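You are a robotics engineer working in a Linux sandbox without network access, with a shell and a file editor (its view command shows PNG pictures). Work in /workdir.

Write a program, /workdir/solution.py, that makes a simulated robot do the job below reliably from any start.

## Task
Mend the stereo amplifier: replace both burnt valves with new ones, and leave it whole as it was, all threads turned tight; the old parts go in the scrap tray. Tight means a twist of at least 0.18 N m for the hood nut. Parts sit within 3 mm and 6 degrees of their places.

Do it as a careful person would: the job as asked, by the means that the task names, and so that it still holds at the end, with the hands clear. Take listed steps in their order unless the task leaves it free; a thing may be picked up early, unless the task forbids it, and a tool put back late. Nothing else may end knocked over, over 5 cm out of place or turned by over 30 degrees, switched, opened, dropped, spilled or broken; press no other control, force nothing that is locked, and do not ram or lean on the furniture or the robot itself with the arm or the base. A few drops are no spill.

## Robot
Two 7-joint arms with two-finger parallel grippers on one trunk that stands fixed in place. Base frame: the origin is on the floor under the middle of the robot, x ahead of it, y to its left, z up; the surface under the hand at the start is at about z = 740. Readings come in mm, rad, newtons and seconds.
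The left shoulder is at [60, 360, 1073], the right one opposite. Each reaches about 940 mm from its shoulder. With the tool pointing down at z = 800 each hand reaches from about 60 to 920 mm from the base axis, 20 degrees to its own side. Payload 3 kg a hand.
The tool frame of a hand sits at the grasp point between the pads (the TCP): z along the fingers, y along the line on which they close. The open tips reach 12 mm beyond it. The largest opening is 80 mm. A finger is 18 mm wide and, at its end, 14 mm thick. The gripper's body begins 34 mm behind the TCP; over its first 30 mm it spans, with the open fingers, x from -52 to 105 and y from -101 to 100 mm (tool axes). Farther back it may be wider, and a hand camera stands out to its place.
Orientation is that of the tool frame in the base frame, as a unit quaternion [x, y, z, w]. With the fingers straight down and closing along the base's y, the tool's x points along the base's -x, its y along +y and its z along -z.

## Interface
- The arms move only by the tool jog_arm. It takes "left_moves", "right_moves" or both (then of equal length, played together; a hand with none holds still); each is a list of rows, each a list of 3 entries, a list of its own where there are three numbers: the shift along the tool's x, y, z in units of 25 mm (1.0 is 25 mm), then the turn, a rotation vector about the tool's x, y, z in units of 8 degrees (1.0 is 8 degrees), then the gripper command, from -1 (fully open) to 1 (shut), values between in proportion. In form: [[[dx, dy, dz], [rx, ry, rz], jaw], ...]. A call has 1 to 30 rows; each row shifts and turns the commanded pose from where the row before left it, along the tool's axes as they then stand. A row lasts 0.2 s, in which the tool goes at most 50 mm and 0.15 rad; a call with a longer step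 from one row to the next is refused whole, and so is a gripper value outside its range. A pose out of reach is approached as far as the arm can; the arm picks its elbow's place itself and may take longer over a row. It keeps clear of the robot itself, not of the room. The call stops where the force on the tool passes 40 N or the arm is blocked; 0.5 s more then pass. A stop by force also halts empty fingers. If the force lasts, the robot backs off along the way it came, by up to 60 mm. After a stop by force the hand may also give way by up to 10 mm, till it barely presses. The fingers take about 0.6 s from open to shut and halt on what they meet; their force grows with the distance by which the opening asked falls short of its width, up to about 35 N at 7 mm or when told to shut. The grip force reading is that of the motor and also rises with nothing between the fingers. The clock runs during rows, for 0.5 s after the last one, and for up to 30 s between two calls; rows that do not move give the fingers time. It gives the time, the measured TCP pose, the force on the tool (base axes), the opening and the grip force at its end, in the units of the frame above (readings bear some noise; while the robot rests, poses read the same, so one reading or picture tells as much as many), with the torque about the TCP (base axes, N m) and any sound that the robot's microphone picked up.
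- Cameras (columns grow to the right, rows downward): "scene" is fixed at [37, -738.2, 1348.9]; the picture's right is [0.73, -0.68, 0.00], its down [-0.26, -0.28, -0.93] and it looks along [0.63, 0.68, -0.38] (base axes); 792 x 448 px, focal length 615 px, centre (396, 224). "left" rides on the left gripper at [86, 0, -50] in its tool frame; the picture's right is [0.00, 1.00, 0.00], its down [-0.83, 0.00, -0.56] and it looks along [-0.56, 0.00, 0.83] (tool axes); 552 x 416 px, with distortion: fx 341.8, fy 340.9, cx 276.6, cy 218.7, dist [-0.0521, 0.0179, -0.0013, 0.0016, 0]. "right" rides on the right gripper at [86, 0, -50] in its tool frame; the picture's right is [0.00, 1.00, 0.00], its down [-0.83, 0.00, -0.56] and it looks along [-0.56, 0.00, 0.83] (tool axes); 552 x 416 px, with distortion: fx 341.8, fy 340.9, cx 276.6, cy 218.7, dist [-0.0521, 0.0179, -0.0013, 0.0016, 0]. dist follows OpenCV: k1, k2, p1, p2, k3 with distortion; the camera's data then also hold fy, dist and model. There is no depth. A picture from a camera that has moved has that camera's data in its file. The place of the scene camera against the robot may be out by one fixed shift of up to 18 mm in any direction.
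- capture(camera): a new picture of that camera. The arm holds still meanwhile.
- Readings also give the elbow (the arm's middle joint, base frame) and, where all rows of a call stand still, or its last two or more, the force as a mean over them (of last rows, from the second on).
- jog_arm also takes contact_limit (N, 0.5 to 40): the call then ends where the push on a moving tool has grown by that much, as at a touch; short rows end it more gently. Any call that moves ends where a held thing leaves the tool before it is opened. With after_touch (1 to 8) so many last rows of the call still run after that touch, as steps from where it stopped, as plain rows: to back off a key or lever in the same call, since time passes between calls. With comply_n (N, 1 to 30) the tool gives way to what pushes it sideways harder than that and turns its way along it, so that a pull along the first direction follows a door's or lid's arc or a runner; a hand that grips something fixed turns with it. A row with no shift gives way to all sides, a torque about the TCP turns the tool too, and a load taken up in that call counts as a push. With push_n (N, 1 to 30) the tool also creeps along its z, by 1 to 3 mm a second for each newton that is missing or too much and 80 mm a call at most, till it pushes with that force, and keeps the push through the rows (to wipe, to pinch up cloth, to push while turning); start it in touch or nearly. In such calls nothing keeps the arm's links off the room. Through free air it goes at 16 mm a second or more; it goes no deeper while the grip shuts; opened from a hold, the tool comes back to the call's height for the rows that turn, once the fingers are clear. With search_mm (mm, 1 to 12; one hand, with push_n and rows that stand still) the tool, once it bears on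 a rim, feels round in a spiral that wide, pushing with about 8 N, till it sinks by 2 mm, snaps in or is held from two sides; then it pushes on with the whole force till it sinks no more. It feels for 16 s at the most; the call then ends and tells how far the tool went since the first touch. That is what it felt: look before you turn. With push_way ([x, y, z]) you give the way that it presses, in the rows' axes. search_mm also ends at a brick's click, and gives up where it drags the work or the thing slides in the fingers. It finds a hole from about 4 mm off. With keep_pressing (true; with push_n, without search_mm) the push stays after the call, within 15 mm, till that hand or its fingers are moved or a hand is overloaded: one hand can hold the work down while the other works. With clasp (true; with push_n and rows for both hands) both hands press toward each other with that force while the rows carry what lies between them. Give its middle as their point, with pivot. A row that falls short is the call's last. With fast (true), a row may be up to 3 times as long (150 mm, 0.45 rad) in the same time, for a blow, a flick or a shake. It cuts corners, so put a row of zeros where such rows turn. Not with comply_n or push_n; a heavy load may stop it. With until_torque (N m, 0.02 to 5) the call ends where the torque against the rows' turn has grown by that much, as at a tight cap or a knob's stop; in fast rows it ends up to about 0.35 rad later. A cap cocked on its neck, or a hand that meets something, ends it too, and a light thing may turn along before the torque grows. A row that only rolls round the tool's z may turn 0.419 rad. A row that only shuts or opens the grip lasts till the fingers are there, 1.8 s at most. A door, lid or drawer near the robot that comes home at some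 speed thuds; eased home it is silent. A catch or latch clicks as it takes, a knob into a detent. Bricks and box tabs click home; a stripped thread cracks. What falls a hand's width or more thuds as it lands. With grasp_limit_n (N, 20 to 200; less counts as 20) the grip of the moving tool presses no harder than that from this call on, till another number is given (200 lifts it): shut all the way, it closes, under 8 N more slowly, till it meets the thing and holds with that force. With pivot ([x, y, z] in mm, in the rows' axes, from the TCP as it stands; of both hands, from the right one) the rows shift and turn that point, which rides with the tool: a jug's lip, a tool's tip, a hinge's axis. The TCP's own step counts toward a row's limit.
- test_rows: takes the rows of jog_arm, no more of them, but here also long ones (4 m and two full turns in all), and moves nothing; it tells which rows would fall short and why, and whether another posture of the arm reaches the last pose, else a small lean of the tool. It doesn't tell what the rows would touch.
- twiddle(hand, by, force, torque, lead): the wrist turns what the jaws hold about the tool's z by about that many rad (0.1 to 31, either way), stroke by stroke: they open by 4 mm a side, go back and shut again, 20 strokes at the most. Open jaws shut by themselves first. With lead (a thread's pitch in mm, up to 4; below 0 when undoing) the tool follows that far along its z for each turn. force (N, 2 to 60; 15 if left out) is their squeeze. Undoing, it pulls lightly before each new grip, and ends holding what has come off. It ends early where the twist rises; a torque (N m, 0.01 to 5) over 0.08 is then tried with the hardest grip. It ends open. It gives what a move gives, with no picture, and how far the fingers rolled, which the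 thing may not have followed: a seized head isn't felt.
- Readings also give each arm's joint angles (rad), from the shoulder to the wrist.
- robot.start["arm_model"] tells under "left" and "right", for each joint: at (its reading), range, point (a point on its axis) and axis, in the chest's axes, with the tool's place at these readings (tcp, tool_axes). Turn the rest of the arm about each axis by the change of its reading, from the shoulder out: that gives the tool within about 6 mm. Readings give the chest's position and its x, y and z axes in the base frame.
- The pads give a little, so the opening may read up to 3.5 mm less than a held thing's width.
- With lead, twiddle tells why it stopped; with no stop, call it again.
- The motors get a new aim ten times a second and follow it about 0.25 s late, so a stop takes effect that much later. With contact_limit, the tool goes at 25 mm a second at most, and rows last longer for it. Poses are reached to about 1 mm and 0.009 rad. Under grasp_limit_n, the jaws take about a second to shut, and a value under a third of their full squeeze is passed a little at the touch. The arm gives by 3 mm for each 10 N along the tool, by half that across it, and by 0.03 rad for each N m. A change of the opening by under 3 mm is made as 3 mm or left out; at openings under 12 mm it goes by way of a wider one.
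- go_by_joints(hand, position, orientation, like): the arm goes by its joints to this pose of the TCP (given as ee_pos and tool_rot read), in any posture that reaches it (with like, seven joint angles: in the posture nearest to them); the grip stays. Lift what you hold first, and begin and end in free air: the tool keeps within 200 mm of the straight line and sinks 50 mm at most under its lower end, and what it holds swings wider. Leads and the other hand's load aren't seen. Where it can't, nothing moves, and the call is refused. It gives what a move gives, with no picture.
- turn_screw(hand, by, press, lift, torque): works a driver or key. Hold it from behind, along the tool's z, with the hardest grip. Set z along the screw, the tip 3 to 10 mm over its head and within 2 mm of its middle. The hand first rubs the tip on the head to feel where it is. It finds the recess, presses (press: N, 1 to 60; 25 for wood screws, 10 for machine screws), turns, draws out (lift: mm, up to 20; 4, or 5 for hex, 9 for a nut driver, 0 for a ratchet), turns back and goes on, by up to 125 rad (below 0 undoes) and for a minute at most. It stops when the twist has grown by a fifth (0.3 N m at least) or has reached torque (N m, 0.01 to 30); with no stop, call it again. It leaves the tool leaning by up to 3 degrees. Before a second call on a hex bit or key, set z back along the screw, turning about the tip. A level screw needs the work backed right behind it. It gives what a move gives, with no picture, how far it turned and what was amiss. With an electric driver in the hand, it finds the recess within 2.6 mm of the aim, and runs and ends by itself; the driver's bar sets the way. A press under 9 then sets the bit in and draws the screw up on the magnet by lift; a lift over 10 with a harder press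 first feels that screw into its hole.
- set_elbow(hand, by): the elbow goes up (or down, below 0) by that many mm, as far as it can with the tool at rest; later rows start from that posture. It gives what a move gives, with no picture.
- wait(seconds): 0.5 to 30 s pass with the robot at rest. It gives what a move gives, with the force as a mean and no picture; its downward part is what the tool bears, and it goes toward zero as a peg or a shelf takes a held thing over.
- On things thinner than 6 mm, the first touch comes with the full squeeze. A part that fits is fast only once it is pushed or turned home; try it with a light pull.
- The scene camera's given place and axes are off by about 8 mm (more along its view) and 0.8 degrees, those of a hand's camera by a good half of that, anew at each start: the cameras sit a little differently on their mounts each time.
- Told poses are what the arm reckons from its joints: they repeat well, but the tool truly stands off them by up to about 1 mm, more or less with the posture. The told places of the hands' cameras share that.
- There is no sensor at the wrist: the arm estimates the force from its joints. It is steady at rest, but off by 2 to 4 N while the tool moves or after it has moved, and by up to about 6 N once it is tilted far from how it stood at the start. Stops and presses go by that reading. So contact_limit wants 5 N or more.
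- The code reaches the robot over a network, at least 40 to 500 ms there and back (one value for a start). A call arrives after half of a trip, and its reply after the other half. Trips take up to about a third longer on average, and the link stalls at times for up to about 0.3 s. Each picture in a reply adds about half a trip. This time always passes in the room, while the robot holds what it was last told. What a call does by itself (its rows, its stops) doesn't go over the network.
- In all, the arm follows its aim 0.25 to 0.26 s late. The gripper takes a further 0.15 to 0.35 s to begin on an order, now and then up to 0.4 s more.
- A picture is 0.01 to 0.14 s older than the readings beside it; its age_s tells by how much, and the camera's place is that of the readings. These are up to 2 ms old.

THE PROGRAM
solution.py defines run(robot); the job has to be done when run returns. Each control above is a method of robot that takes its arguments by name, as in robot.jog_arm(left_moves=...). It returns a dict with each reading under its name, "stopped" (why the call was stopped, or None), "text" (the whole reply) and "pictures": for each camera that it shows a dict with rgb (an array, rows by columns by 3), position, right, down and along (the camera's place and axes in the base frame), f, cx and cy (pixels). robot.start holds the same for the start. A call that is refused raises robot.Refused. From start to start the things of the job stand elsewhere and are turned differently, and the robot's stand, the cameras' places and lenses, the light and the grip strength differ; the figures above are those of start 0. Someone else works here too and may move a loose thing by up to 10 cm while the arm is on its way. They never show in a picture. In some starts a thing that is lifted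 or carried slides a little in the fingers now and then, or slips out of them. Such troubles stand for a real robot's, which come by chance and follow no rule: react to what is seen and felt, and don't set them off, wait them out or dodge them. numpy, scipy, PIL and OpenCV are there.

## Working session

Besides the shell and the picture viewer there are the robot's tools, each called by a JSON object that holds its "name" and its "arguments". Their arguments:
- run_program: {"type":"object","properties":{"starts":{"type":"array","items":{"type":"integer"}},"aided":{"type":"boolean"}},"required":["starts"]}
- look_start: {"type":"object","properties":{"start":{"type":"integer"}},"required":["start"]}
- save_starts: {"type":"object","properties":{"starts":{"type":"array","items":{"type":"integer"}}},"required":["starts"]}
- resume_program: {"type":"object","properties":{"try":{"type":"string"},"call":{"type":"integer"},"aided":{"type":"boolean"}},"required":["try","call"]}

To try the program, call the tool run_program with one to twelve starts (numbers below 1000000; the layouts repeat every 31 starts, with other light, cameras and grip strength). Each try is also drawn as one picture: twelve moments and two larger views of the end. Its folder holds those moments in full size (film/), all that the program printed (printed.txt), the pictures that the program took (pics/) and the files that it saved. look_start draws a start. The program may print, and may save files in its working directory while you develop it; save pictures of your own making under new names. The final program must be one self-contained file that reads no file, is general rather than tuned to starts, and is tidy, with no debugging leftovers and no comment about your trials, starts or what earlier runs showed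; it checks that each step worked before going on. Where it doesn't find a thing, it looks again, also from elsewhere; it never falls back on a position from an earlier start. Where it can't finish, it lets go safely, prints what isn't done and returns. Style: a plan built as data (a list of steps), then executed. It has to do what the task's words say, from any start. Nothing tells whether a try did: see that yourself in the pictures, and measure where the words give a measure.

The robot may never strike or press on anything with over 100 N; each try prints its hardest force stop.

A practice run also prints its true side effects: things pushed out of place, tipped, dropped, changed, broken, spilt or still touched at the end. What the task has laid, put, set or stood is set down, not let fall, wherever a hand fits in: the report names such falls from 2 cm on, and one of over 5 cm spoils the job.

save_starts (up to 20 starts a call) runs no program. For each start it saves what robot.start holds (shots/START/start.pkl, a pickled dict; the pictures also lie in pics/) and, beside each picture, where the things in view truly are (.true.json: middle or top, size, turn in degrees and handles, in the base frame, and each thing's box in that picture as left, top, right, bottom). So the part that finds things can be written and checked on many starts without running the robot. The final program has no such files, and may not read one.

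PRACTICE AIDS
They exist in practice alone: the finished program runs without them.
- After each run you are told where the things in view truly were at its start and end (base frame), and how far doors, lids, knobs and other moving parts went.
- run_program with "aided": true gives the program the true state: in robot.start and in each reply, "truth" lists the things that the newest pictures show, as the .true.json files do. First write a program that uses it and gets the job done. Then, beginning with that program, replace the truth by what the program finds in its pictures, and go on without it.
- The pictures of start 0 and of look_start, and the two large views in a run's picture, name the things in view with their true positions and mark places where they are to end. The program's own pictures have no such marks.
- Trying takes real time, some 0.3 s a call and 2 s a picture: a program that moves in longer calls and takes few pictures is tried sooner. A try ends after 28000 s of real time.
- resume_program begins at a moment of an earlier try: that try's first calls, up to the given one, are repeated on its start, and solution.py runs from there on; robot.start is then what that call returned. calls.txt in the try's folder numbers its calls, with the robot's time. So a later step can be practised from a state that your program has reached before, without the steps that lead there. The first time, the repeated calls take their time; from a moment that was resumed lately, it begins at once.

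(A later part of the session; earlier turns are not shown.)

View /workdir/v/a.png

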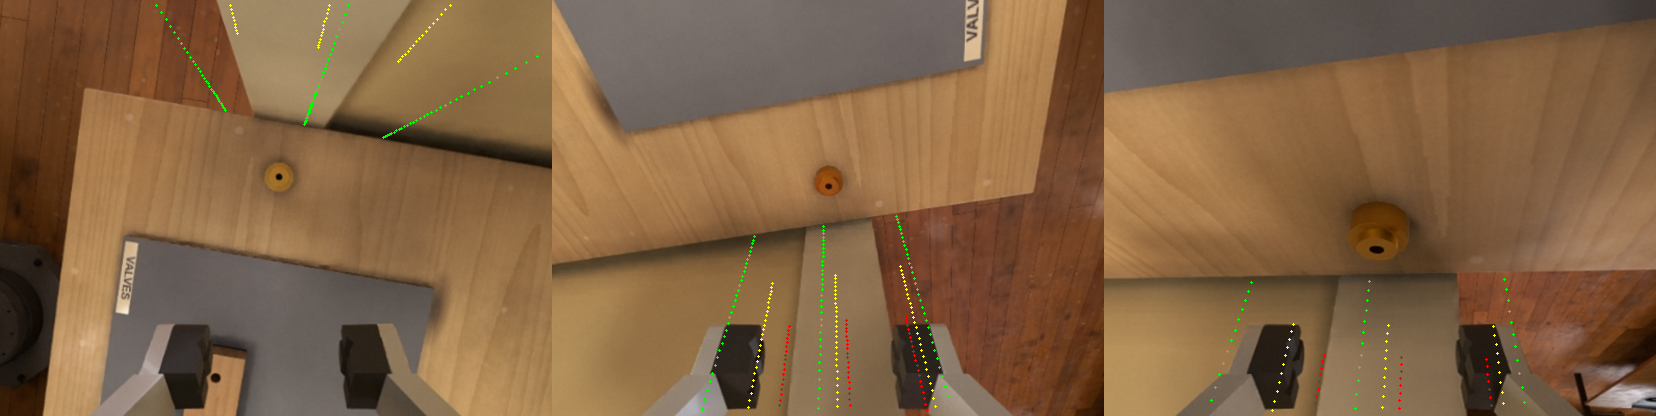

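```bash
cd /workdir; wc -l parts/*.py dev/*.py dev/*.sh; cat parts/00* 2>/dev/null; cat parts/10_geom.py parts/20_shapes.py
```

```text
   142 parts/10_geom.py
   115 parts/20_shapes.py
    75 parts/25_kinds.py
   235 parts/30_vision.py
   120 parts/40_hand.py
   170 parts/45_plan.py
   262 parts/50_job.py
   343 parts/60_steps.py
    58 dev/base.py
     6 dev/cat.py
    57 dev/collect.py
    19 dev/e1.py
    11 dev/e10.py
    19 dev/e2.py
    43 dev/e3.py
    30 dev/e4.py
    29 dev/e5.py
    28 dev/e6.py
    13 dev/e7.py
    24 dev/e8.py
    17 dev/e9.py
     4 dev/ed.py
    78 dev/fit0.py
    29 dev/h.py
    72 dev/lib.py
    16 dev/mont.py
    34 dev/mot.py
    14 dev/p1.py
    12 dev/p2.py
    16 dev/p3.py
    57 dev/p4.py
    33 dev/p5.py
     3 dev/q1.py
    20 dev/stats.py
    15 dev/t1.py
    15 dev/t10.py
    18 dev/t11.py
    11 dev/t12.py
    11 dev/t2.py
    13 dev/t3.py
     5 dev/t4.py
    16 dev/t5.py
    27 dev/t6.py
     9 dev/t7.py
    16 dev/t8.py
     5 dev/t9.py
    33 dev/tl.py
    16 dev/u1.py
    16 dev/u2.py
    16 dev/u3.py
   140 dev/wrap.py
     3 dev/brief.sh
     6 dev/mk.sh
  2595 total
from collections import namedtuple
from functools import cache, cached_property
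from itertools import islice, product

import cv2
import numpy as np
from scipy.spatial.transform import Rotation


# ---------------------------------------------------------------- geometry

X, Y, Z = np.eye(3)
DOWN = np.diag([-1.0, 1.0, -1.0])          # fingers down, closing along y


def vec(*values):
    return np.array(values, float)


def unit(v):
    return v / np.linalg.norm(v, axis=-1, keepdims=True)


def turn(axis, degrees):
    return Rotation.from_rotvec(np.radians(degrees) * np.asarray(axis, float)).as_matrix()


def swing(a, b):
    """Rotation vector of the shortest turn from direction a to direction b."""
    axis = np.cross(a, b)
    size = np.linalg.norm(axis)
    return axis / size * np.arctan2(size, np.dot(a, b)) if size > 1e-9 else np.zeros(3)


class Pose:
    """A place p (mm) and axes R (columns)."""

    def __init__(self, p=(0, 0, 0), R=np.eye(3)):
        self.p, self.R = np.array(p, float), np.array(R, float)

    def __matmul__(self, other):
        return Pose(self.p + self.R @ other.p, self.R @ other.R)

    def __call__(self, points):
        return np.asarray(points, float) @ self.R.T + self.p

    def inverse(self):
        R = np.linalg.inv(self.R)
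        return Pose(-R @ self.p, R)

    def shifted(self, by):
        return Pose(self.p + by, self.R)

    def nudged(self, six):
        """Shifted (mm) and turned (degrees) along its own axes."""
        return self @ Pose(six[:3], cv2.Rodrigues(np.radians(six[3:6]))[0])

    @property
    def yaw(self):
        return np.degrees(np.arctan2(self.R[1, 0], self.R[0, 0]))

    @property
    def axis(self):
        return self.R[:, 2]


def apart(a, b):
    """How far two poses differ, in mm and in degrees."""
    return np.linalg.norm(a.p - b.p), np.degrees(Rotation.from_matrix(a.R.T @ b.R).magnitude())


def swung(pose, p, axis):
    """The pose brought to p, with its z swung the shortest way onto the axis."""
    return Pose(p, cv2.Rodrigues(swing(pose.axis, axis))[0] @ pose.R)


def roll_between(a, b):
    """The roll about the tool's z (rad) that is left when a's z has been swung onto b's."""
    rest = swung(a, a.p, b.axis).R.T @ b.R
    return np.arctan2(rest[1, 0], rest[0, 0])


def sweep(a, b, step, roll=None, turn_step=0.14):
    """Poses on the straight way from a to b, b included; roll picks the way round."""
    tip = swing(a.axis, b.axis)
    roll = roll_between(a, b) if roll is None else roll
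    count = max(1, int(np.ceil(max(np.linalg.norm(b.p - a.p) / step,
                                   np.hypot(np.linalg.norm(tip), roll) / turn_step))))
    return [Pose(a.p + t * (b.p - a.p), cv2.Rodrigues(t * tip)[0] @ a.R @ cv2.Rodrigues(t * roll * Z)[0])
            for t in np.arange(1, count + 1) / count]


class Chain:
    """Kinematics of one arm, for many poses at a time."""

    REST = vec(0, 0.2, 0, 1.9, 0, 1.1, 0)

    def __init__(self, model, chest):
        self.at, self.limits = np.array(model["at"]), np.array(model["range"])
        self.points, self.axes = chest(model["point"]), unit(np.array(model["axis"]) @ chest.R.T)
        self.tool = chest @ Pose(model["tcp"], Rotation.from_matrix(np.array(model["tool_axes"]).T).as_matrix())
        self.shoulder = self.points[0]
        self.neutral, self.play = self.limits[6].mean(), np.ptp(self.limits[6]) / 2       # of the last joint
        self.sense = np.sign(self.axes[6] @ self.tool.axis)      # of the last joint, per roll of the tool
        self.inward = -np.sign(self.axes[5, 1] * self.shoulder[1])       # the forearm bulges on that side of the wrist
        self.cross = [np.cross(np.eye(3), a) for a in self.axes]

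    def forward(self, q):
        R, t = np.tile(np.eye(3), (len(q), 1, 1)), np.zeros((len(q), 3))
        points, axes = [], []
        for point, axis, K, a in zip(self.points, self.axes, self.cross, (q - self.at).T):
            points.append(R @ point + t)
            axes.append(R @ axis)
            R = R @ (np.eye(3) + np.sin(a)[:, None, None] * K + (1 - np.cos(a))[:, None, None] * (K @ K))
            t = points[-1] - R @ point
        return R @ self.tool.p + t, R @ self.tool.R, np.stack(points, 1), np.stack(axes, 1)

    def solve(self, poses):
        """For each pose: joint angles, reachability with room to spare, and points in the middle of the links."""
        p, R = np.array([a.p for a in poses]), np.array([a.R for a in poses])
        rest = np.tile(self.REST, (len(p), 1))
        way = p - 200 * R[:, :, 2] - self.shoulder
        rest[:, 0] = 0.6 * np.arctan2(way[:, 1], way[:, 0]) * self.axes[0, 2]
        q = rest.copy()
        for i in range(30):
            here, axes_here, points, axes = self.forward(q)
            roll = np.arctan2(np.sum(axes_here[:, :, 1] * R[:, :, 0], 1), np.sum(axes_here[:, :, 0] * R[:, :, 0], 1))
            error = np.hstack([(p - here) / 400, np.cross(axes_here[:, :, 2], R[:, :, 2])])
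            J = np.concatenate([np.cross(axes, here[:, None] - points) / 400, axes], 2)[:, :6]
            J[:, :, 3:] -= np.sum(J[:, :, 3:] * axes_here[:, None, :, 2], 2, keepdims=True) * axes_here[:, None, :, 2]
            pull = (rest - q)[:, :6] * vec(0.3, 0, 0.3, 0, 0.1, 0) * (i < 24)
            error_left = error - np.einsum("nij,ni->nj", J, pull)
            push = np.linalg.solve(J.transpose(0, 2, 1) @ J + 2e-3 * np.eye(6), error_left[..., None])
            q[:, :6] = np.clip(q[:, :6] + np.clip((J @ push)[..., 0] + pull, -0.35, 0.35),
                               self.limits[:6, 0] + 0.08, self.limits[:6, 1] - 0.08)
            q[:, 3] = np.maximum(q[:, 3], 0.68)
            q[:, 6] += self.sense * roll
        q[:, 6] = (q[:, 6] - self.neutral + np.pi) % (2 * np.pi) - np.pi + self.neutral
        wrist, forearm, aside = points[:, 5], points[:, 3] - points[:, 5], self.inward * axes[:, 5]
        links = [points[:, 6] - 107 * R[:, :, 2], wrist + 75 * aside, wrist + 0.25 * forearm + 45 * aside]
        links += [wrist + t * forearm for t in (0, 0.25, 0.5, 1)]
        return q, np.linalg.norm(error, axis=1) < 0.004, np.stack(links, 1)


# ---------------------------------------------------------------- shapes
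# A kind of thing has solids (for clearance and for what hides what), edges and colour patches.

def block(x0, x1, y0, y1, z0, z1, corner=0):
    return [(x0 + x1) / 2, (y0 + y1) / 2, (z0 + z1) / 2, abs(x1 - x0) / 2, abs(y1 - y0) / 2, abs(z1 - z0) / 2, corner]


def rod(r, z0, z1, x=0, y=0):
    return block(x - r, x + r, y - r, y + r, z0, z1, r)


def skin(solid, spacing):
    """Points on the surface of a solid."""
    middle, half, corner = solid[:3], solid[3:6], solid[6]
    ticks = [np.linspace(-h, h, int(np.ceil(2 * h / spacing)) + 1) for h in half]
    points = np.stack(np.meshgrid(*ticks), -1).reshape(-1, 3)
    points = points[(abs(points) > half - 1e-6).any(1)]
    out = np.sign(points[:, :2]) * np.maximum(abs(points[:, :2]) - half[:2] + corner, 0)
    size = np.linalg.norm(out, axis=1, keepdims=True) + 1e-9
    points[:, :2] -= out * np.maximum(1 - corner / size, 0)
    return points + middle


def marks(points, tangents, face, other, radius=0):
    """Edge marks: place, direction, the normals of the two faces that meet there, and a flank's radius."""
    return np.hstack([np.broadcast_to(a, points.shape) for a in (points, tangents, face, other)]
                     + [np.full((len(points), 1), radius)])


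def line(a, b, spacing):
    a, b = vec(*a), vec(*b)
    count = max(1, round(np.linalg.norm(b - a) / spacing))
    return a + (np.arange(count)[:, None] + 0.5) / count * (b - a)


def circle(r, z, count, x=0, y=0, arc=360):
    angles = np.radians(((np.arange(count) + 0.5) / count - 0.5) * arc)
    return np.c_[x + r * np.cos(angles), y + r * np.sin(angles), np.full(count, z)]


def area(x0, x1, y0, y1, z, spacing):
    return np.vstack([line(p, (p[0], y1, z), spacing) for p in line((x0, y0, z), (x1, y0, z), spacing)])


def ridge(a, b, face, other=None, spacing=5):
    return marks(line(a, b, spacing), unit(vec(*b) - a), face, face if other is None else other)


def frame(x0, x1, y0, y1, z, spacing, inset=2, face=Z):
    """The four sides of a level rectangle."""
    return ([ridge((x, y0 + inset, z), (x, y1 - inset, z), face, side, spacing) for x, side in ((x0, -X), (x1, X))]
            + [ridge((x0 + inset, y, z), (x1 - inset, y, z), face, side, spacing) for y, side in ((y0, -Y), (y1, Y))])


def ring(r, z, face=Z, x=0, y=0, hole=False, count=20):
    out = circle(1, 0, count)
    return marks(circle(r, z, count, x, y), np.cross(Z, out), face, face if hole else out)


def flanks(r, z0, z1, spacing=3):
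    """The outline of a turned thing, whose x is taken toward the camera."""
    return [marks(line((0, s * r, z0), (0, s * r, z1), spacing), Z, X, X, r) for s in (1, -1)]


class Kind:
    def __init__(self, name, solids, edges=(), patches=(), turned=False):
        self.name, self.solids, self.turned = name, np.array(solids, float), turned
        self.edges, self.patches = np.vstack(edges) if edges else None, patches
        self.anchor = patches[0][2].mean(0) * (Z if turned else 1) if patches else np.zeros(3)
        self.low = (self.solids[:, :3] - self.solids[:, 3:6]).min(0)
        self.high = (self.solids[:, :3] + self.solids[:, 3:6]).max(0)

    @cached_property
    def skin(self):
        return np.vstack([skin(s, 4.7 if s[3:6].max() < 13 else 11) for s in self.solids])

    def distance(self, points):
        corner = self.solids[:, 6]
        q = abs(points[:, None] - self.solids[:, :3]) - self.solids[:, 3:6]
        x, y, z = q[..., 0] + corner, q[..., 1] + corner, q[..., 2]
        flat = np.hypot(np.maximum(x, 0), np.maximum(y, 0)) + np.minimum(np.maximum(x, y), 0) - corner
        return (np.hypot(np.maximum(flat, 0), np.maximum(z, 0)) + np.minimum(np.maximum(flat, z), 0)).min(1)


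class Thing:
    def __init__(self, kind, pose=None):
        self.kind, self.pose, self.known = kind, pose, pose is not None

    def off(self, goal):
        """How far it is from the goal, in mm and in degrees."""
        return apart(self.pose, swung(self.pose, goal.p, goal.axis) if self.kind.turned else goal)


def gap(points, things, most=30.0):
    """Distance of each point from the nearest of the things, up to the most that matters."""
    gaps = np.full(points.shape[:-1], most)
    for thing in things:
        local = (points - thing.pose.p) @ thing.pose.R
        near = ((local > thing.kind.low - most) & (local < thing.kind.high + most)).all(-1)
        gaps[near] = np.minimum(gaps[near], thing.kind.distance(local[near]))
    return gaps


def placed(points, poses):
    """The points as each of the poses carries them."""
    return np.array([a.p for a in poses])[:, None] + points @ np.array([a.R.T for a in poses])


def tops(points, things):
    """The highest surface over or just under each of the points."""
    columns = points[:, None] + np.arange(140, -13, -2)[:, None] * Z
    inside = gap(columns, things, 2.0) < 1
    return columns[np.arange(len(points)), inside.argmax(1)][inside.any(1)]
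```

```bash
cd /workdir; cat parts/25_kinds.py parts/30_vision.py
```

```text
@cache
def gripper(opening):
    half = opening / 2
    fingers = [block(-9, 9, s * (half + y0), s * (half + y1), z0, z1) for s in (1, -1)
               for y0, y1, z0, z1 in ((0, 14, -8, 12), (5, 20, -15, -8), (9, 26, -34, -15))]
    body = [block(-21, 21, -101, 101, -48, -34, 8), block(-30, 30, -101, 101, -108, -48, 20),
            block(-52, -28, -16, 16, -80, -47), block(73, 108, -14, 14, -86, -50), block(30, 73, -6, 6, -99, -72),
            rod(46, -165, -108), block(-30, 30, 0, 88, -145, -108, 25)]
    edges = [ridge((xa, s * (half + ya), za), (xb, s * (half + yb), zb), X, spacing=1.2) for s in (1, -1)
             for (xa, ya, za), (xb, yb, zb) in (((9, 9.3, -5), (9, 9.3, 8)), ((9, 14.2, -4), (9, 14.2, 8)),
                                                ((6.1, 3, 11.8), (6.1, 12, 11.8)), ((7, 7.9, -6.1), (-6, 7.9, -6.1)),
                                                ((-9, 1, -5.4), (-9, 7, -5.4)))]
    return Kind("gripper", fingers + body, edges)


def valve(name, *patches):
    out = circle(1, 0, 3, arc=100) @ turn(Y, 90).T
    tip = marks(3.7 * out - 40.3 * Z, np.cross(X, out), X, X)
    edges = (flanks(16, -29, -11) + flanks(3.85, -40, -31) + flanks(14.3, -7, 29, 6)
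             + [ring(15.9, -30, -Z), ring(15.6, -10, Z), tip])
    return Kind(name, [rod(4, -44, -30), rod(16, -30, -10), rod(14, -10, 38), rod(9, 38, 44)], edges,
                [*patches, ("dark", 0.25, line((2, 0, -43), (2, 0, -35), 3), None)], turned=True)


def front(r, *heights):
    """Points on the side of a turned thing that faces the camera."""
    return np.vstack([circle(r, z, 4, arc=130) for z in heights])


def beside(r, z0, z1):
    return np.vstack([line((0, s * r, z0), (0, s * r, z1), 6) for s in (1, -1)])


NEW = valve("new valve", ("cream", 1, front(16, -26, -20, -14), X),
            ("cream", -0.6, np.vstack([beside(21, -28, -12), front(14, 0)]), None))
BURNT = valve("burnt valve", ("soot", 1, front(14, -4, 6, 16, 26), X), ("soot", -0.6, beside(20, -6, 30), None),
              ("brown", 0.6, front(16, -25, -15), X), ("pale", 0.4, circle(6, 41, 5), None))
NUT = Kind("nut", [rod(13.4, -8, 8)],
           flanks(13.15, -7, 7) + [ring(r, s * 8, s * Z, hole=r < 5) for r in (13.15, 3.2) for s in (1, -1)],
           [("brass", 1, np.vstack([circle(8, 8, 8), circle(8, -8, 8), circle(13, 0, 4, arc=120)]), None),
            ("brass", -0.7, circle(21, 0, 2), None)], turned=True)
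HOOD = Kind("hood", [block(-22, 22, -66, 66, -3, 0), block(-22, -19, -66, 66, -21, 0), block(19, 22, -66, 66, -21, 0)],
            frame(-22, 22, -66, 66, 0, 4) + [ring(r, 0, y=y, hole=True) for r, y in ((14.15, -42), (3.5, 0), (14.15, 42))]
            + [ridge((s * 22, -64, -21), (s * 22, 64, -21), s * X, -Z, 6) for s in (1, -1)],
            [("steel", 1, np.vstack([area(-20, 20, y, y + 8, 0, 8) for y in (-65, -25, 17, 57)]), None)])
AMP = Kind("amplifier",
           [block(-50, 120, -130, 130, 0, 48), block(-64, -50, -90, 2, 12, 36), rod(5.5, 48, 122), rod(3, 122, 138),
            rod(18, 48, 56, y=-42), rod(18, 48, 56, y=42), rod(15, 48, 101, 87, -4),
            block(72, 98, 38, 112, 48, 111), block(57, 113, 45, 105, 48, 104),
            block(72, 98, -105, -46, 48, 99), block(59, 111, -98, -52, 48, 92)],
           frame(-50.2, 119.5, -129.3, 129.3, 47.7, 8, 8) + frame(72, 98, 38.5, 112, 111.3, 8)
           + frame(72, 98, -104.7, -46, 98.7, 8)
           + [ring(r, 56, y=y, hole=r < 5) for r in (18, 4.35) for y in (-42, 42)]
           + [ring(13, 100.3, x=87, y=-4), ring(5.5, 122, count=10)],
           [("green", 1, np.vstack([area(-48, -25, -125, 125, 48, 22)] + [area(-25, 55, s * 75, s * 125, 48, 22) for s in (1, -1)]
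                                   + [area(25, 55, -75, 75, 48, 22)]), Z),
            ("green", -1, np.vstack(frame(-70, 140, -150, 150, 35, 30))[:, :3], None),
            ("green", -0.5, np.vstack([area(66, 104, 45, 105, 100, 15), area(66, 104, -100, -50, 90, 15)]), None),
            ("green", -0.3, area(-20, 20, -64, 64, 125, 15), None)])
TRAY = Kind("tray", [block(-60, 60, -75, 75, 0, 4)] + [block(s * 57, s * 60, -75, 75, 0, 35) for s in (1, -1)]
            + [block(-60, 60, s * 72, s * 75, 0, 35) for s in (1, -1)], frame(-57, 57, -72, 72, 35.2, 6, 10),
            [("red", 1, area(-60, 60, -75, 75, 25, 20), Z), ("red", -1, np.vstack(frame(-72, 72, -87, 87, 20, 20))[:, :3], None)])
HOLDER = Kind("holder", [block(-24, 24, -50, 50, 0, 20)],
              frame(-24, 24, -50, 50, 20, 5) + [ring(4.3, 20, y=y, hole=True, count=10) for y in (-28, 28)],
              [("wood", 1, area(-24, 24, -50, 50, 20, 14), Z),
               ("wood", -1, np.vstack(frame(-34, 34, -60, 60, 12, 15))[:, :3], None)])
BENCH = Kind("bench", [block(-150, 150, -400, 400, -8, 0), block(-207, 595, -480, 530, -60, -8)],
             frame(-150, 150, -400, 400, 0, 15),
             [("grey", 1, np.vstack(frame(-135, 135, -385, 385, 0, 40))[:, :3], Z),
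              ("wood", 1, np.vstack(frame(-168, 168, -418, 418, -8, 40))[:, :3], Z)])
SIDE_WALL = Kind("wall", [block(-75, 650, 515, 600, -8, 1200)])             # these two in the bench's frame
BACK = Kind("back of the bench", [block(370, 650, -480, 530, -8, 330)])
IDLE_ARM = Kind("idle arm", [block(-120, 120, -120, 120, -420, 20, 60)])


# ---------------------------------------------------------------- seeing

CAMERA = Pose((86.3, 0, -50.45), turn(Y, -34.25) @ turn(Z, 90))     # a hand's camera in the tool's frame

GREY = vec(0.09, -0.05, 4.82)                 # the mat's usual colour: log red/green, log blue/green, log green
COLOURS = {"grey": ((-0.04, -0.05, -0.7), (0.05, 0.04, 0.4)), "green": ((-0.5, -0.22, -1.5), (-0.08, -0.03, 0.5)),
           "red": ((0.45, -0.25, -2.0), (2.0, 0.05, 0.5)), "wood": ((0.1, -0.5, -0.6), (0.33, -0.27, 0.8)),
           "brass": ((-0.15, -1.3, -1.5), (0.55, -0.53, 1.0)), "cream": ((-0.06, -0.26, -0.3), (0.11, -0.12, 1.0)),
           "brown": ((0.27, -0.27, -2.0), (0.62, -0.07, -0.3)), "dark": ((-0.06, -0.25, -3.0), (0.15, 0.08, -0.3)),
           "soot": ((0.05, -0.23, -3.0), (0.4, -0.04, -0.7)), "pale": ((-0.08, -0.1, -0.4), (0.2, 0.04, 1.0)),
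           "steel": ((-0.1, -0.14, -1.2), (0.12, 0.05, 1.0))}


class View:
    """One picture, undistorted, with the place of its camera."""

    def __init__(self, picture, mount=Pose(), opening=None, slack=np.zeros(3)):
        self.told = Pose(picture["position"], np.transpose([picture["right"], picture["down"], picture["along"]]))
        self.mount, self.slack, self.maps = mount, slack, {}
        self.focal = vec(picture["f"], picture.get("fy", picture["f"]))
        self.centre = vec(picture["cx"], picture["cy"])
        matrix = np.array([[self.focal[0], 0, self.centre[0]], [0, self.focal[1], self.centre[1]], [0, 0, 1]])
        rgb = cv2.undistort(np.float32(picture["rgb"]), matrix, np.array(picture.get("dist", np.zeros(5))))
        self.image = np.log(rgb + 20)
        self.size = vec(*rgb.shape[1::-1])
        self.fingers = None if opening is None else gripper(round(opening, 1))

    @property
    def camera(self):
        return (self.told @ self.mount).shifted(self.slack)

    @property
    def tool(self):
        return (self.told @ CAMERA.inverse()).shifted(self.slack)

    def project(self, points):
        """Pixels of the points, whether they lie in the picture, and the points in the camera's frame."""
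        local = self.camera.inverse()(points)
        pixels = local[..., :2] / np.maximum(local[..., 2:], 1) * self.focal + self.centre
        return pixels, (local[..., 2] > 20) & ((pixels > 4) & (pixels < self.size - 5)).all(-1), local

    def across(self, local, tangents):
        """Unit normals, in the picture, of edges through these points of the camera's frame."""
        normal = np.cross(local, tangents @ self.camera.R)[..., :2]
        return normal / (np.linalg.norm(normal, axis=-1, keepdims=True) + 1e-9)

    def colours(self):
        r, g, b = cv2.split(cv2.GaussianBlur(self.image, None, 1.0))
        return cv2.merge([r - g, b - g, g])

    def layer(self, what, blur):
        """A map of how well each pixel matches a colour or, for None, of the edges' doubled direction."""
        if (what, blur) not in self.maps:
            if what:
                low, high = np.float32(COLOURS[what] + GREY)
                colours = self.colours()
                off = (colours - np.clip(colours, low, high)) / np.float32((0.025, 0.03, 0.12))
                values = np.exp(-0.5 * np.sum(off ** 2, 2))
            else:
                dy, dx = np.gradient(cv2.GaussianBlur(self.image, None, 0.5 + 0.3 * blur), axis=(0, 1))
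                xx, yy, xy = np.sum(dx * dx, 2), np.sum(dy * dy, 2), np.sum(dx * dy, 2)
                values = cv2.merge([xx - yy, 2 * xy]) / (xx + yy + (0.09 / (1 + blur)) ** 2)[..., None]
            self.maps[what, blur] = cv2.GaussianBlur(values, None, 0.7 * blur)
        return self.maps[what, blur]

    def read(self, what, blur, pixels):
        column, row = np.moveaxis(np.clip(pixels + 0.5, 0, self.size - 1).astype(int), -1, 0)
        return self.layer(what, blur)[row, column]

    def hidden(self, points, things):
        """Which of the points lie behind one of the things, or behind the fingers."""
        things = things + [Thing(self.fingers, self.tool)] if self.fingers else things
        way = self.camera.p - points
        length = np.linalg.norm(way, axis=1, keepdims=True)
        steps = np.minimum(np.r_[2.5:90:2.4, 90:220:7], length - 50)[..., None]
        return (gap(points[:, None] + steps * (way / length)[:, None], things, 1.0) < -0.3).any(1)

    def steps(self, pixels, normals, reach):
        """Where the picture changes along each normal: offsets in pixels, and strengths from 0 to 1."""
        offsets = np.arange(-reach - 1.5, reach + 1.6, 0.5)
        spots = pixels[:, None] + offsets[:, None] * normals[:, None]
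        profile = sum(cv2.remap(self.image, np.float32(spots + k * normals[:, None, ::-1] * (1, -1)), None,
                                cv2.INTER_LINEAR, borderMode=cv2.BORDER_REPLICATE) for k in (-1, 0, 1)) / 3
        slope = np.linalg.norm(profile[:, 4:] - profile[:, :-4], axis=2)
        before, here, after = slope[:, :-2], slope[:, 1:-1], slope[:, 2:]
        fraction = 0.5 * (before - after) / np.minimum(before - 2 * here + after, -1e-6)
        peak = (here > before) & (here >= after)
        return offsets[3:-3] + 0.5 * fraction * peak, peak * here ** 3 / (here ** 3 + 0.16 ** 3)


def facing(p, R, camera):
    """Axes of turned things, rolled about their z till their x points toward the camera."""
    z = R[..., 2]
    y = unit(np.cross(z, camera - p) + 1e-9)
    return np.stack([np.cross(y, z), y, z], -1)


def outline(thing, view, others):
    """The thing's edge marks that the view can show: places and directions."""
    edges, pose, camera = thing.kind.edges, thing.pose, view.camera.p
    if thing.kind.turned:
        pose = Pose(pose.p, facing(pose.p, pose.R, camera))
    eye, points = pose.inverse()(camera), edges[:, :3].copy()
    if thing.kind.turned:
        lean = np.minimum(edges[:, 12] / eye[0], 1)
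        points += np.c_[edges[:, 12] * lean, points[:, 1] * (np.sqrt(1 - lean ** 2) - 1), 0 * lean]
    sight = unit(eye - points)
    seen = np.maximum(np.sum(sight * edges[:, 6:9], 1), np.sum(sight * edges[:, 9:12], 1)) > 0.1
    points, tangents = pose(points), edges[:, 3:6] @ pose.R.T
    seen &= view.project(points)[1]
    if others is not None:
        seen[seen] = ~view.hidden(points[seen], others)
    return points[seen], tangents[seen]


def fit(views, groups, others=(), reach=8, mount=None, slack=0.01):
    """Moves groups of things till their edges lie on those of the pictures.

    A group is its things, a frame, and how far it may shift (mm) and turn (degrees) in that frame.
    With mount, the camera's seat on the hand is fitted too; slack is how far each view's place may be out.
    Gives for each group the share of its marks that found an edge, and their number."""
    spread = np.concatenate([s for _, _, s in groups] + [np.zeros(6) if mount is None else mount]
                            + [np.full(3 * len(views), slack)]) + 1e-4
    total, seat = np.zeros(len(spread)), 6 * len(groups)
    everything = list(others) + [t for things, _, _ in groups for t in things]
    frames = [pose for _, pose, _ in groups]
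    for width in np.r_[np.geomspace(reach, 2, 5), 2]:
        rows, offsets, strengths, owners = [], [], [], []
        for v, view in enumerate(views):
            parts = [(g, outline(t, view, everything)) for g, group in enumerate(groups) for t in group[0]]
            if mount is not None:
                parts.append((-1, outline(Thing(view.fingers, view.tool), view, None)))
            for g, (points, tangents) in (part for part in parts if len(part[1][0])):
                pixels, _, local = view.project(points)
                normals = view.across(local, tangents)
                flat = normals * view.focal / local[:, 2:]
                pull = np.c_[flat, -np.sum(flat * local[:, :2], 1) / local[:, 2]] @ view.camera.R.T
                J = np.zeros((len(points), len(spread)))
                bodies = [(seat, view.camera, -1)] + ([(6 * g, frames[g], 1)] if g >= 0 else [])
                for column, pose, sign in bodies:
                    J[:, column:column + 6] = sign * np.c_[pull @ pose.R, np.radians(np.cross(points - pose.p, pull) @ pose.R)]
                J[:, seat + 6 + 3 * v:seat + 9 + 3 * v] = -pull * (g >= 0)
                offset, strength = view.steps(pixels, normals, np.ceil(1.5 * width))
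                rows.append(J), offsets.append(offset), strengths.append(strength), owners.append(np.full(len(J), g))
        if not rows:
            return [(0.0, 0)] * len(groups)
        J, offsets, strengths, owners = (np.concatenate(a) for a in (rows, offsets, strengths, owners))
        change = np.zeros(len(spread))
        for blur in width * vec(0.6, 0.5, 0.4, 0.35):
            likely = strengths * np.exp(-0.5 * ((offsets - (J @ change)[:, None]) / blur) ** 2)
            weight = likely.sum(1) / (likely.sum(1) + 0.25) / (0.4 + 0.4 * blur) ** 2
            target = (likely * offsets).sum(1) / (likely.sum(1) + 1e-9)
            change = np.linalg.solve(J.T @ (weight[:, None] * J) + np.diag(spread ** -2.0),
                                     J.T @ (weight * target) - total / spread ** 2)
        total += change
        for g, (things, _, _) in enumerate(groups):
            shift = frames[g].nudged(change[6 * g:]) @ frames[g].inverse()
            frames[g] = shift @ frames[g]
            for thing in things:
                thing.pose = shift @ thing.pose
        for v, view in enumerate(views):
            view.mount, view.slack = view.mount.nudged(change[seat:]), view.slack + change[seat + 6 + 3 * v:][:3]
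    support = (strengths * (abs(offsets - (J @ change)[:, None]) < 1.2)).max(1)
    return [(support[owners == g].sum() / max(np.sum(owners == g), 1), np.sum(owners == g))
            for g in list(range(len(groups))) + [-1] * (mount is not None)]


def rate(kind, p, R, views, blur, most=70):
    """For many poses of a kind: how well its edges, and how well its colours, agree with the pictures."""
    edges = kind.edges[::len(kind.edges) // most + 1]
    sums = np.zeros((1 + len(kind.patches), 2, len(p)))
    for view in views:
        axes = facing(p, R, view.camera.p) if kind.turned else R
        eye, across = np.einsum("nij,ni->nj", axes, view.camera.p - p), axes.transpose(0, 2, 1)
        pixels, seen, local = view.project(p[:, None] + edges[:, :3] @ across)
        seen &= np.maximum(*(eye @ n.T - np.sum(n * edges[:, :3], 1) for n in (edges[:, 6:9], edges[:, 9:12]))) > 0
        x, y = np.moveaxis(view.across(local, edges[:, 3:6] @ across), -1, 0)
        grain = view.read(None, blur, pixels)
        sums[0] += np.sum(seen * (grain[..., 0] * (x * x - y * y) + grain[..., 1] * 2 * x * y), 1), seen.sum(1)
        for total, (colour, _, points, normal) in zip(sums[1:], kind.patches):
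            pixels, seen, _ = view.project(p[:, None] + points @ across)
            if normal is not None:
                seen &= eye @ normal[:, None] > points @ normal
            total += np.sum(seen * view.read(colour, blur, pixels), 1), seen.sum(1)
    fewest = 0.5 * vec(len(edges), *(len(patch[2]) for patch in kind.patches))
    means = sums[:, 0] / np.maximum(sums[:, 1], fewest[:, None])
    weights = vec(*(patch[1] for patch in kind.patches))
    return means[0], weights @ means[1:] / max(np.maximum(weights, 0).sum(), 1)


def hone(kind, views, p, R, jitter, axes=np.eye(3), count=1):
    """Breeds the best of the given poses, shaken along the axes by less and less; gives the winners."""
    chance = np.random.default_rng(0)
    ends = np.array([kind.low, kind.high]) * (Z if kind.turned else 1)
    cell = np.ptp(kind.edges[:, :3], axis=0).max() / 6
    for blur, keep, scale in ((4, 120, 1.0), (3, 50, 0.7), (2, 24, 0.4), (1.5, 12, 0.2), (1, count, 0)):
        score = np.concatenate([sum(rate(kind, p[i:i + 3000], R[i:i + 3000], views, blur))
                                for i in range(0, len(p), 3000)])
        spans = (p[:, None] + ends @ R.transpose(0, 2, 1)).reshape(-1, 6)
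        best = []
        while len(best) < keep and score.max() > -9:
            best.append(score.argmax())
            score[np.linalg.norm(spans - spans[best[-1]], axis=1) < cell * (1.3 - scale * 0.6)] = -9
        if not scale:
            return [Pose(p[i], R[i]) for i in best]
        brood = 3000 // len(best)
        p, R = np.repeat(p[best], brood, 0), np.repeat(R[best], brood, 0)
        noise = chance.normal(size=(len(p), 6)) * jitter * scale * (np.arange(len(p)) % brood > 0)[:, None]
        twist = Rotation.from_rotvec(np.radians(noise[:, 3:] @ axes.T)).as_matrix()
        p, R = p + noise[:, :3] @ axes.T + (R - twist @ R) @ kind.anchor, twist @ R


def search(kind, views, spots, attitudes, jitter, count=1):
    """The likeliest poses of a kind whose first colour patch lies at one of the spots, best first."""
    looks = [(view.read(kind.patches[0][0], 3, pixels), seen)
             for view in views for pixels, seen, _ in [view.project(spots)]]
    match = sum(value * seen for value, seen in looks) / np.maximum(sum(seen for _, seen in looks), 1)
    spots = np.random.default_rng(0).permutation(spots[match > 0.25])[:60000 // len(attitudes)]
    if not len(spots):
        return []
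    R = np.tile(attitudes, (len(spots), 1, 1))
    return hone(kind, views, np.repeat(spots, len(attitudes), 0) - R @ kind.anchor, R, jitter, count=count)


def seat(views):
    """A first guess of how the camera sits on its hand, from where the fingers show."""
    best = np.zeros(3)
    for step, count, blur in ((2.0, 8, 4), (0.7, 4, 2)):
        shifts = best + step * np.mgrid[(slice(-count, count + 1),) * 3].reshape(3, -1).T
        score = sum(rate(v.fingers, v.tool.p - shifts @ v.told.R.T, np.tile(v.tool.R, (len(shifts), 1, 1)), [v], blur)[0]
                    for v in views)
        best = shifts[score.argmax()]
    return Pose(best)
```

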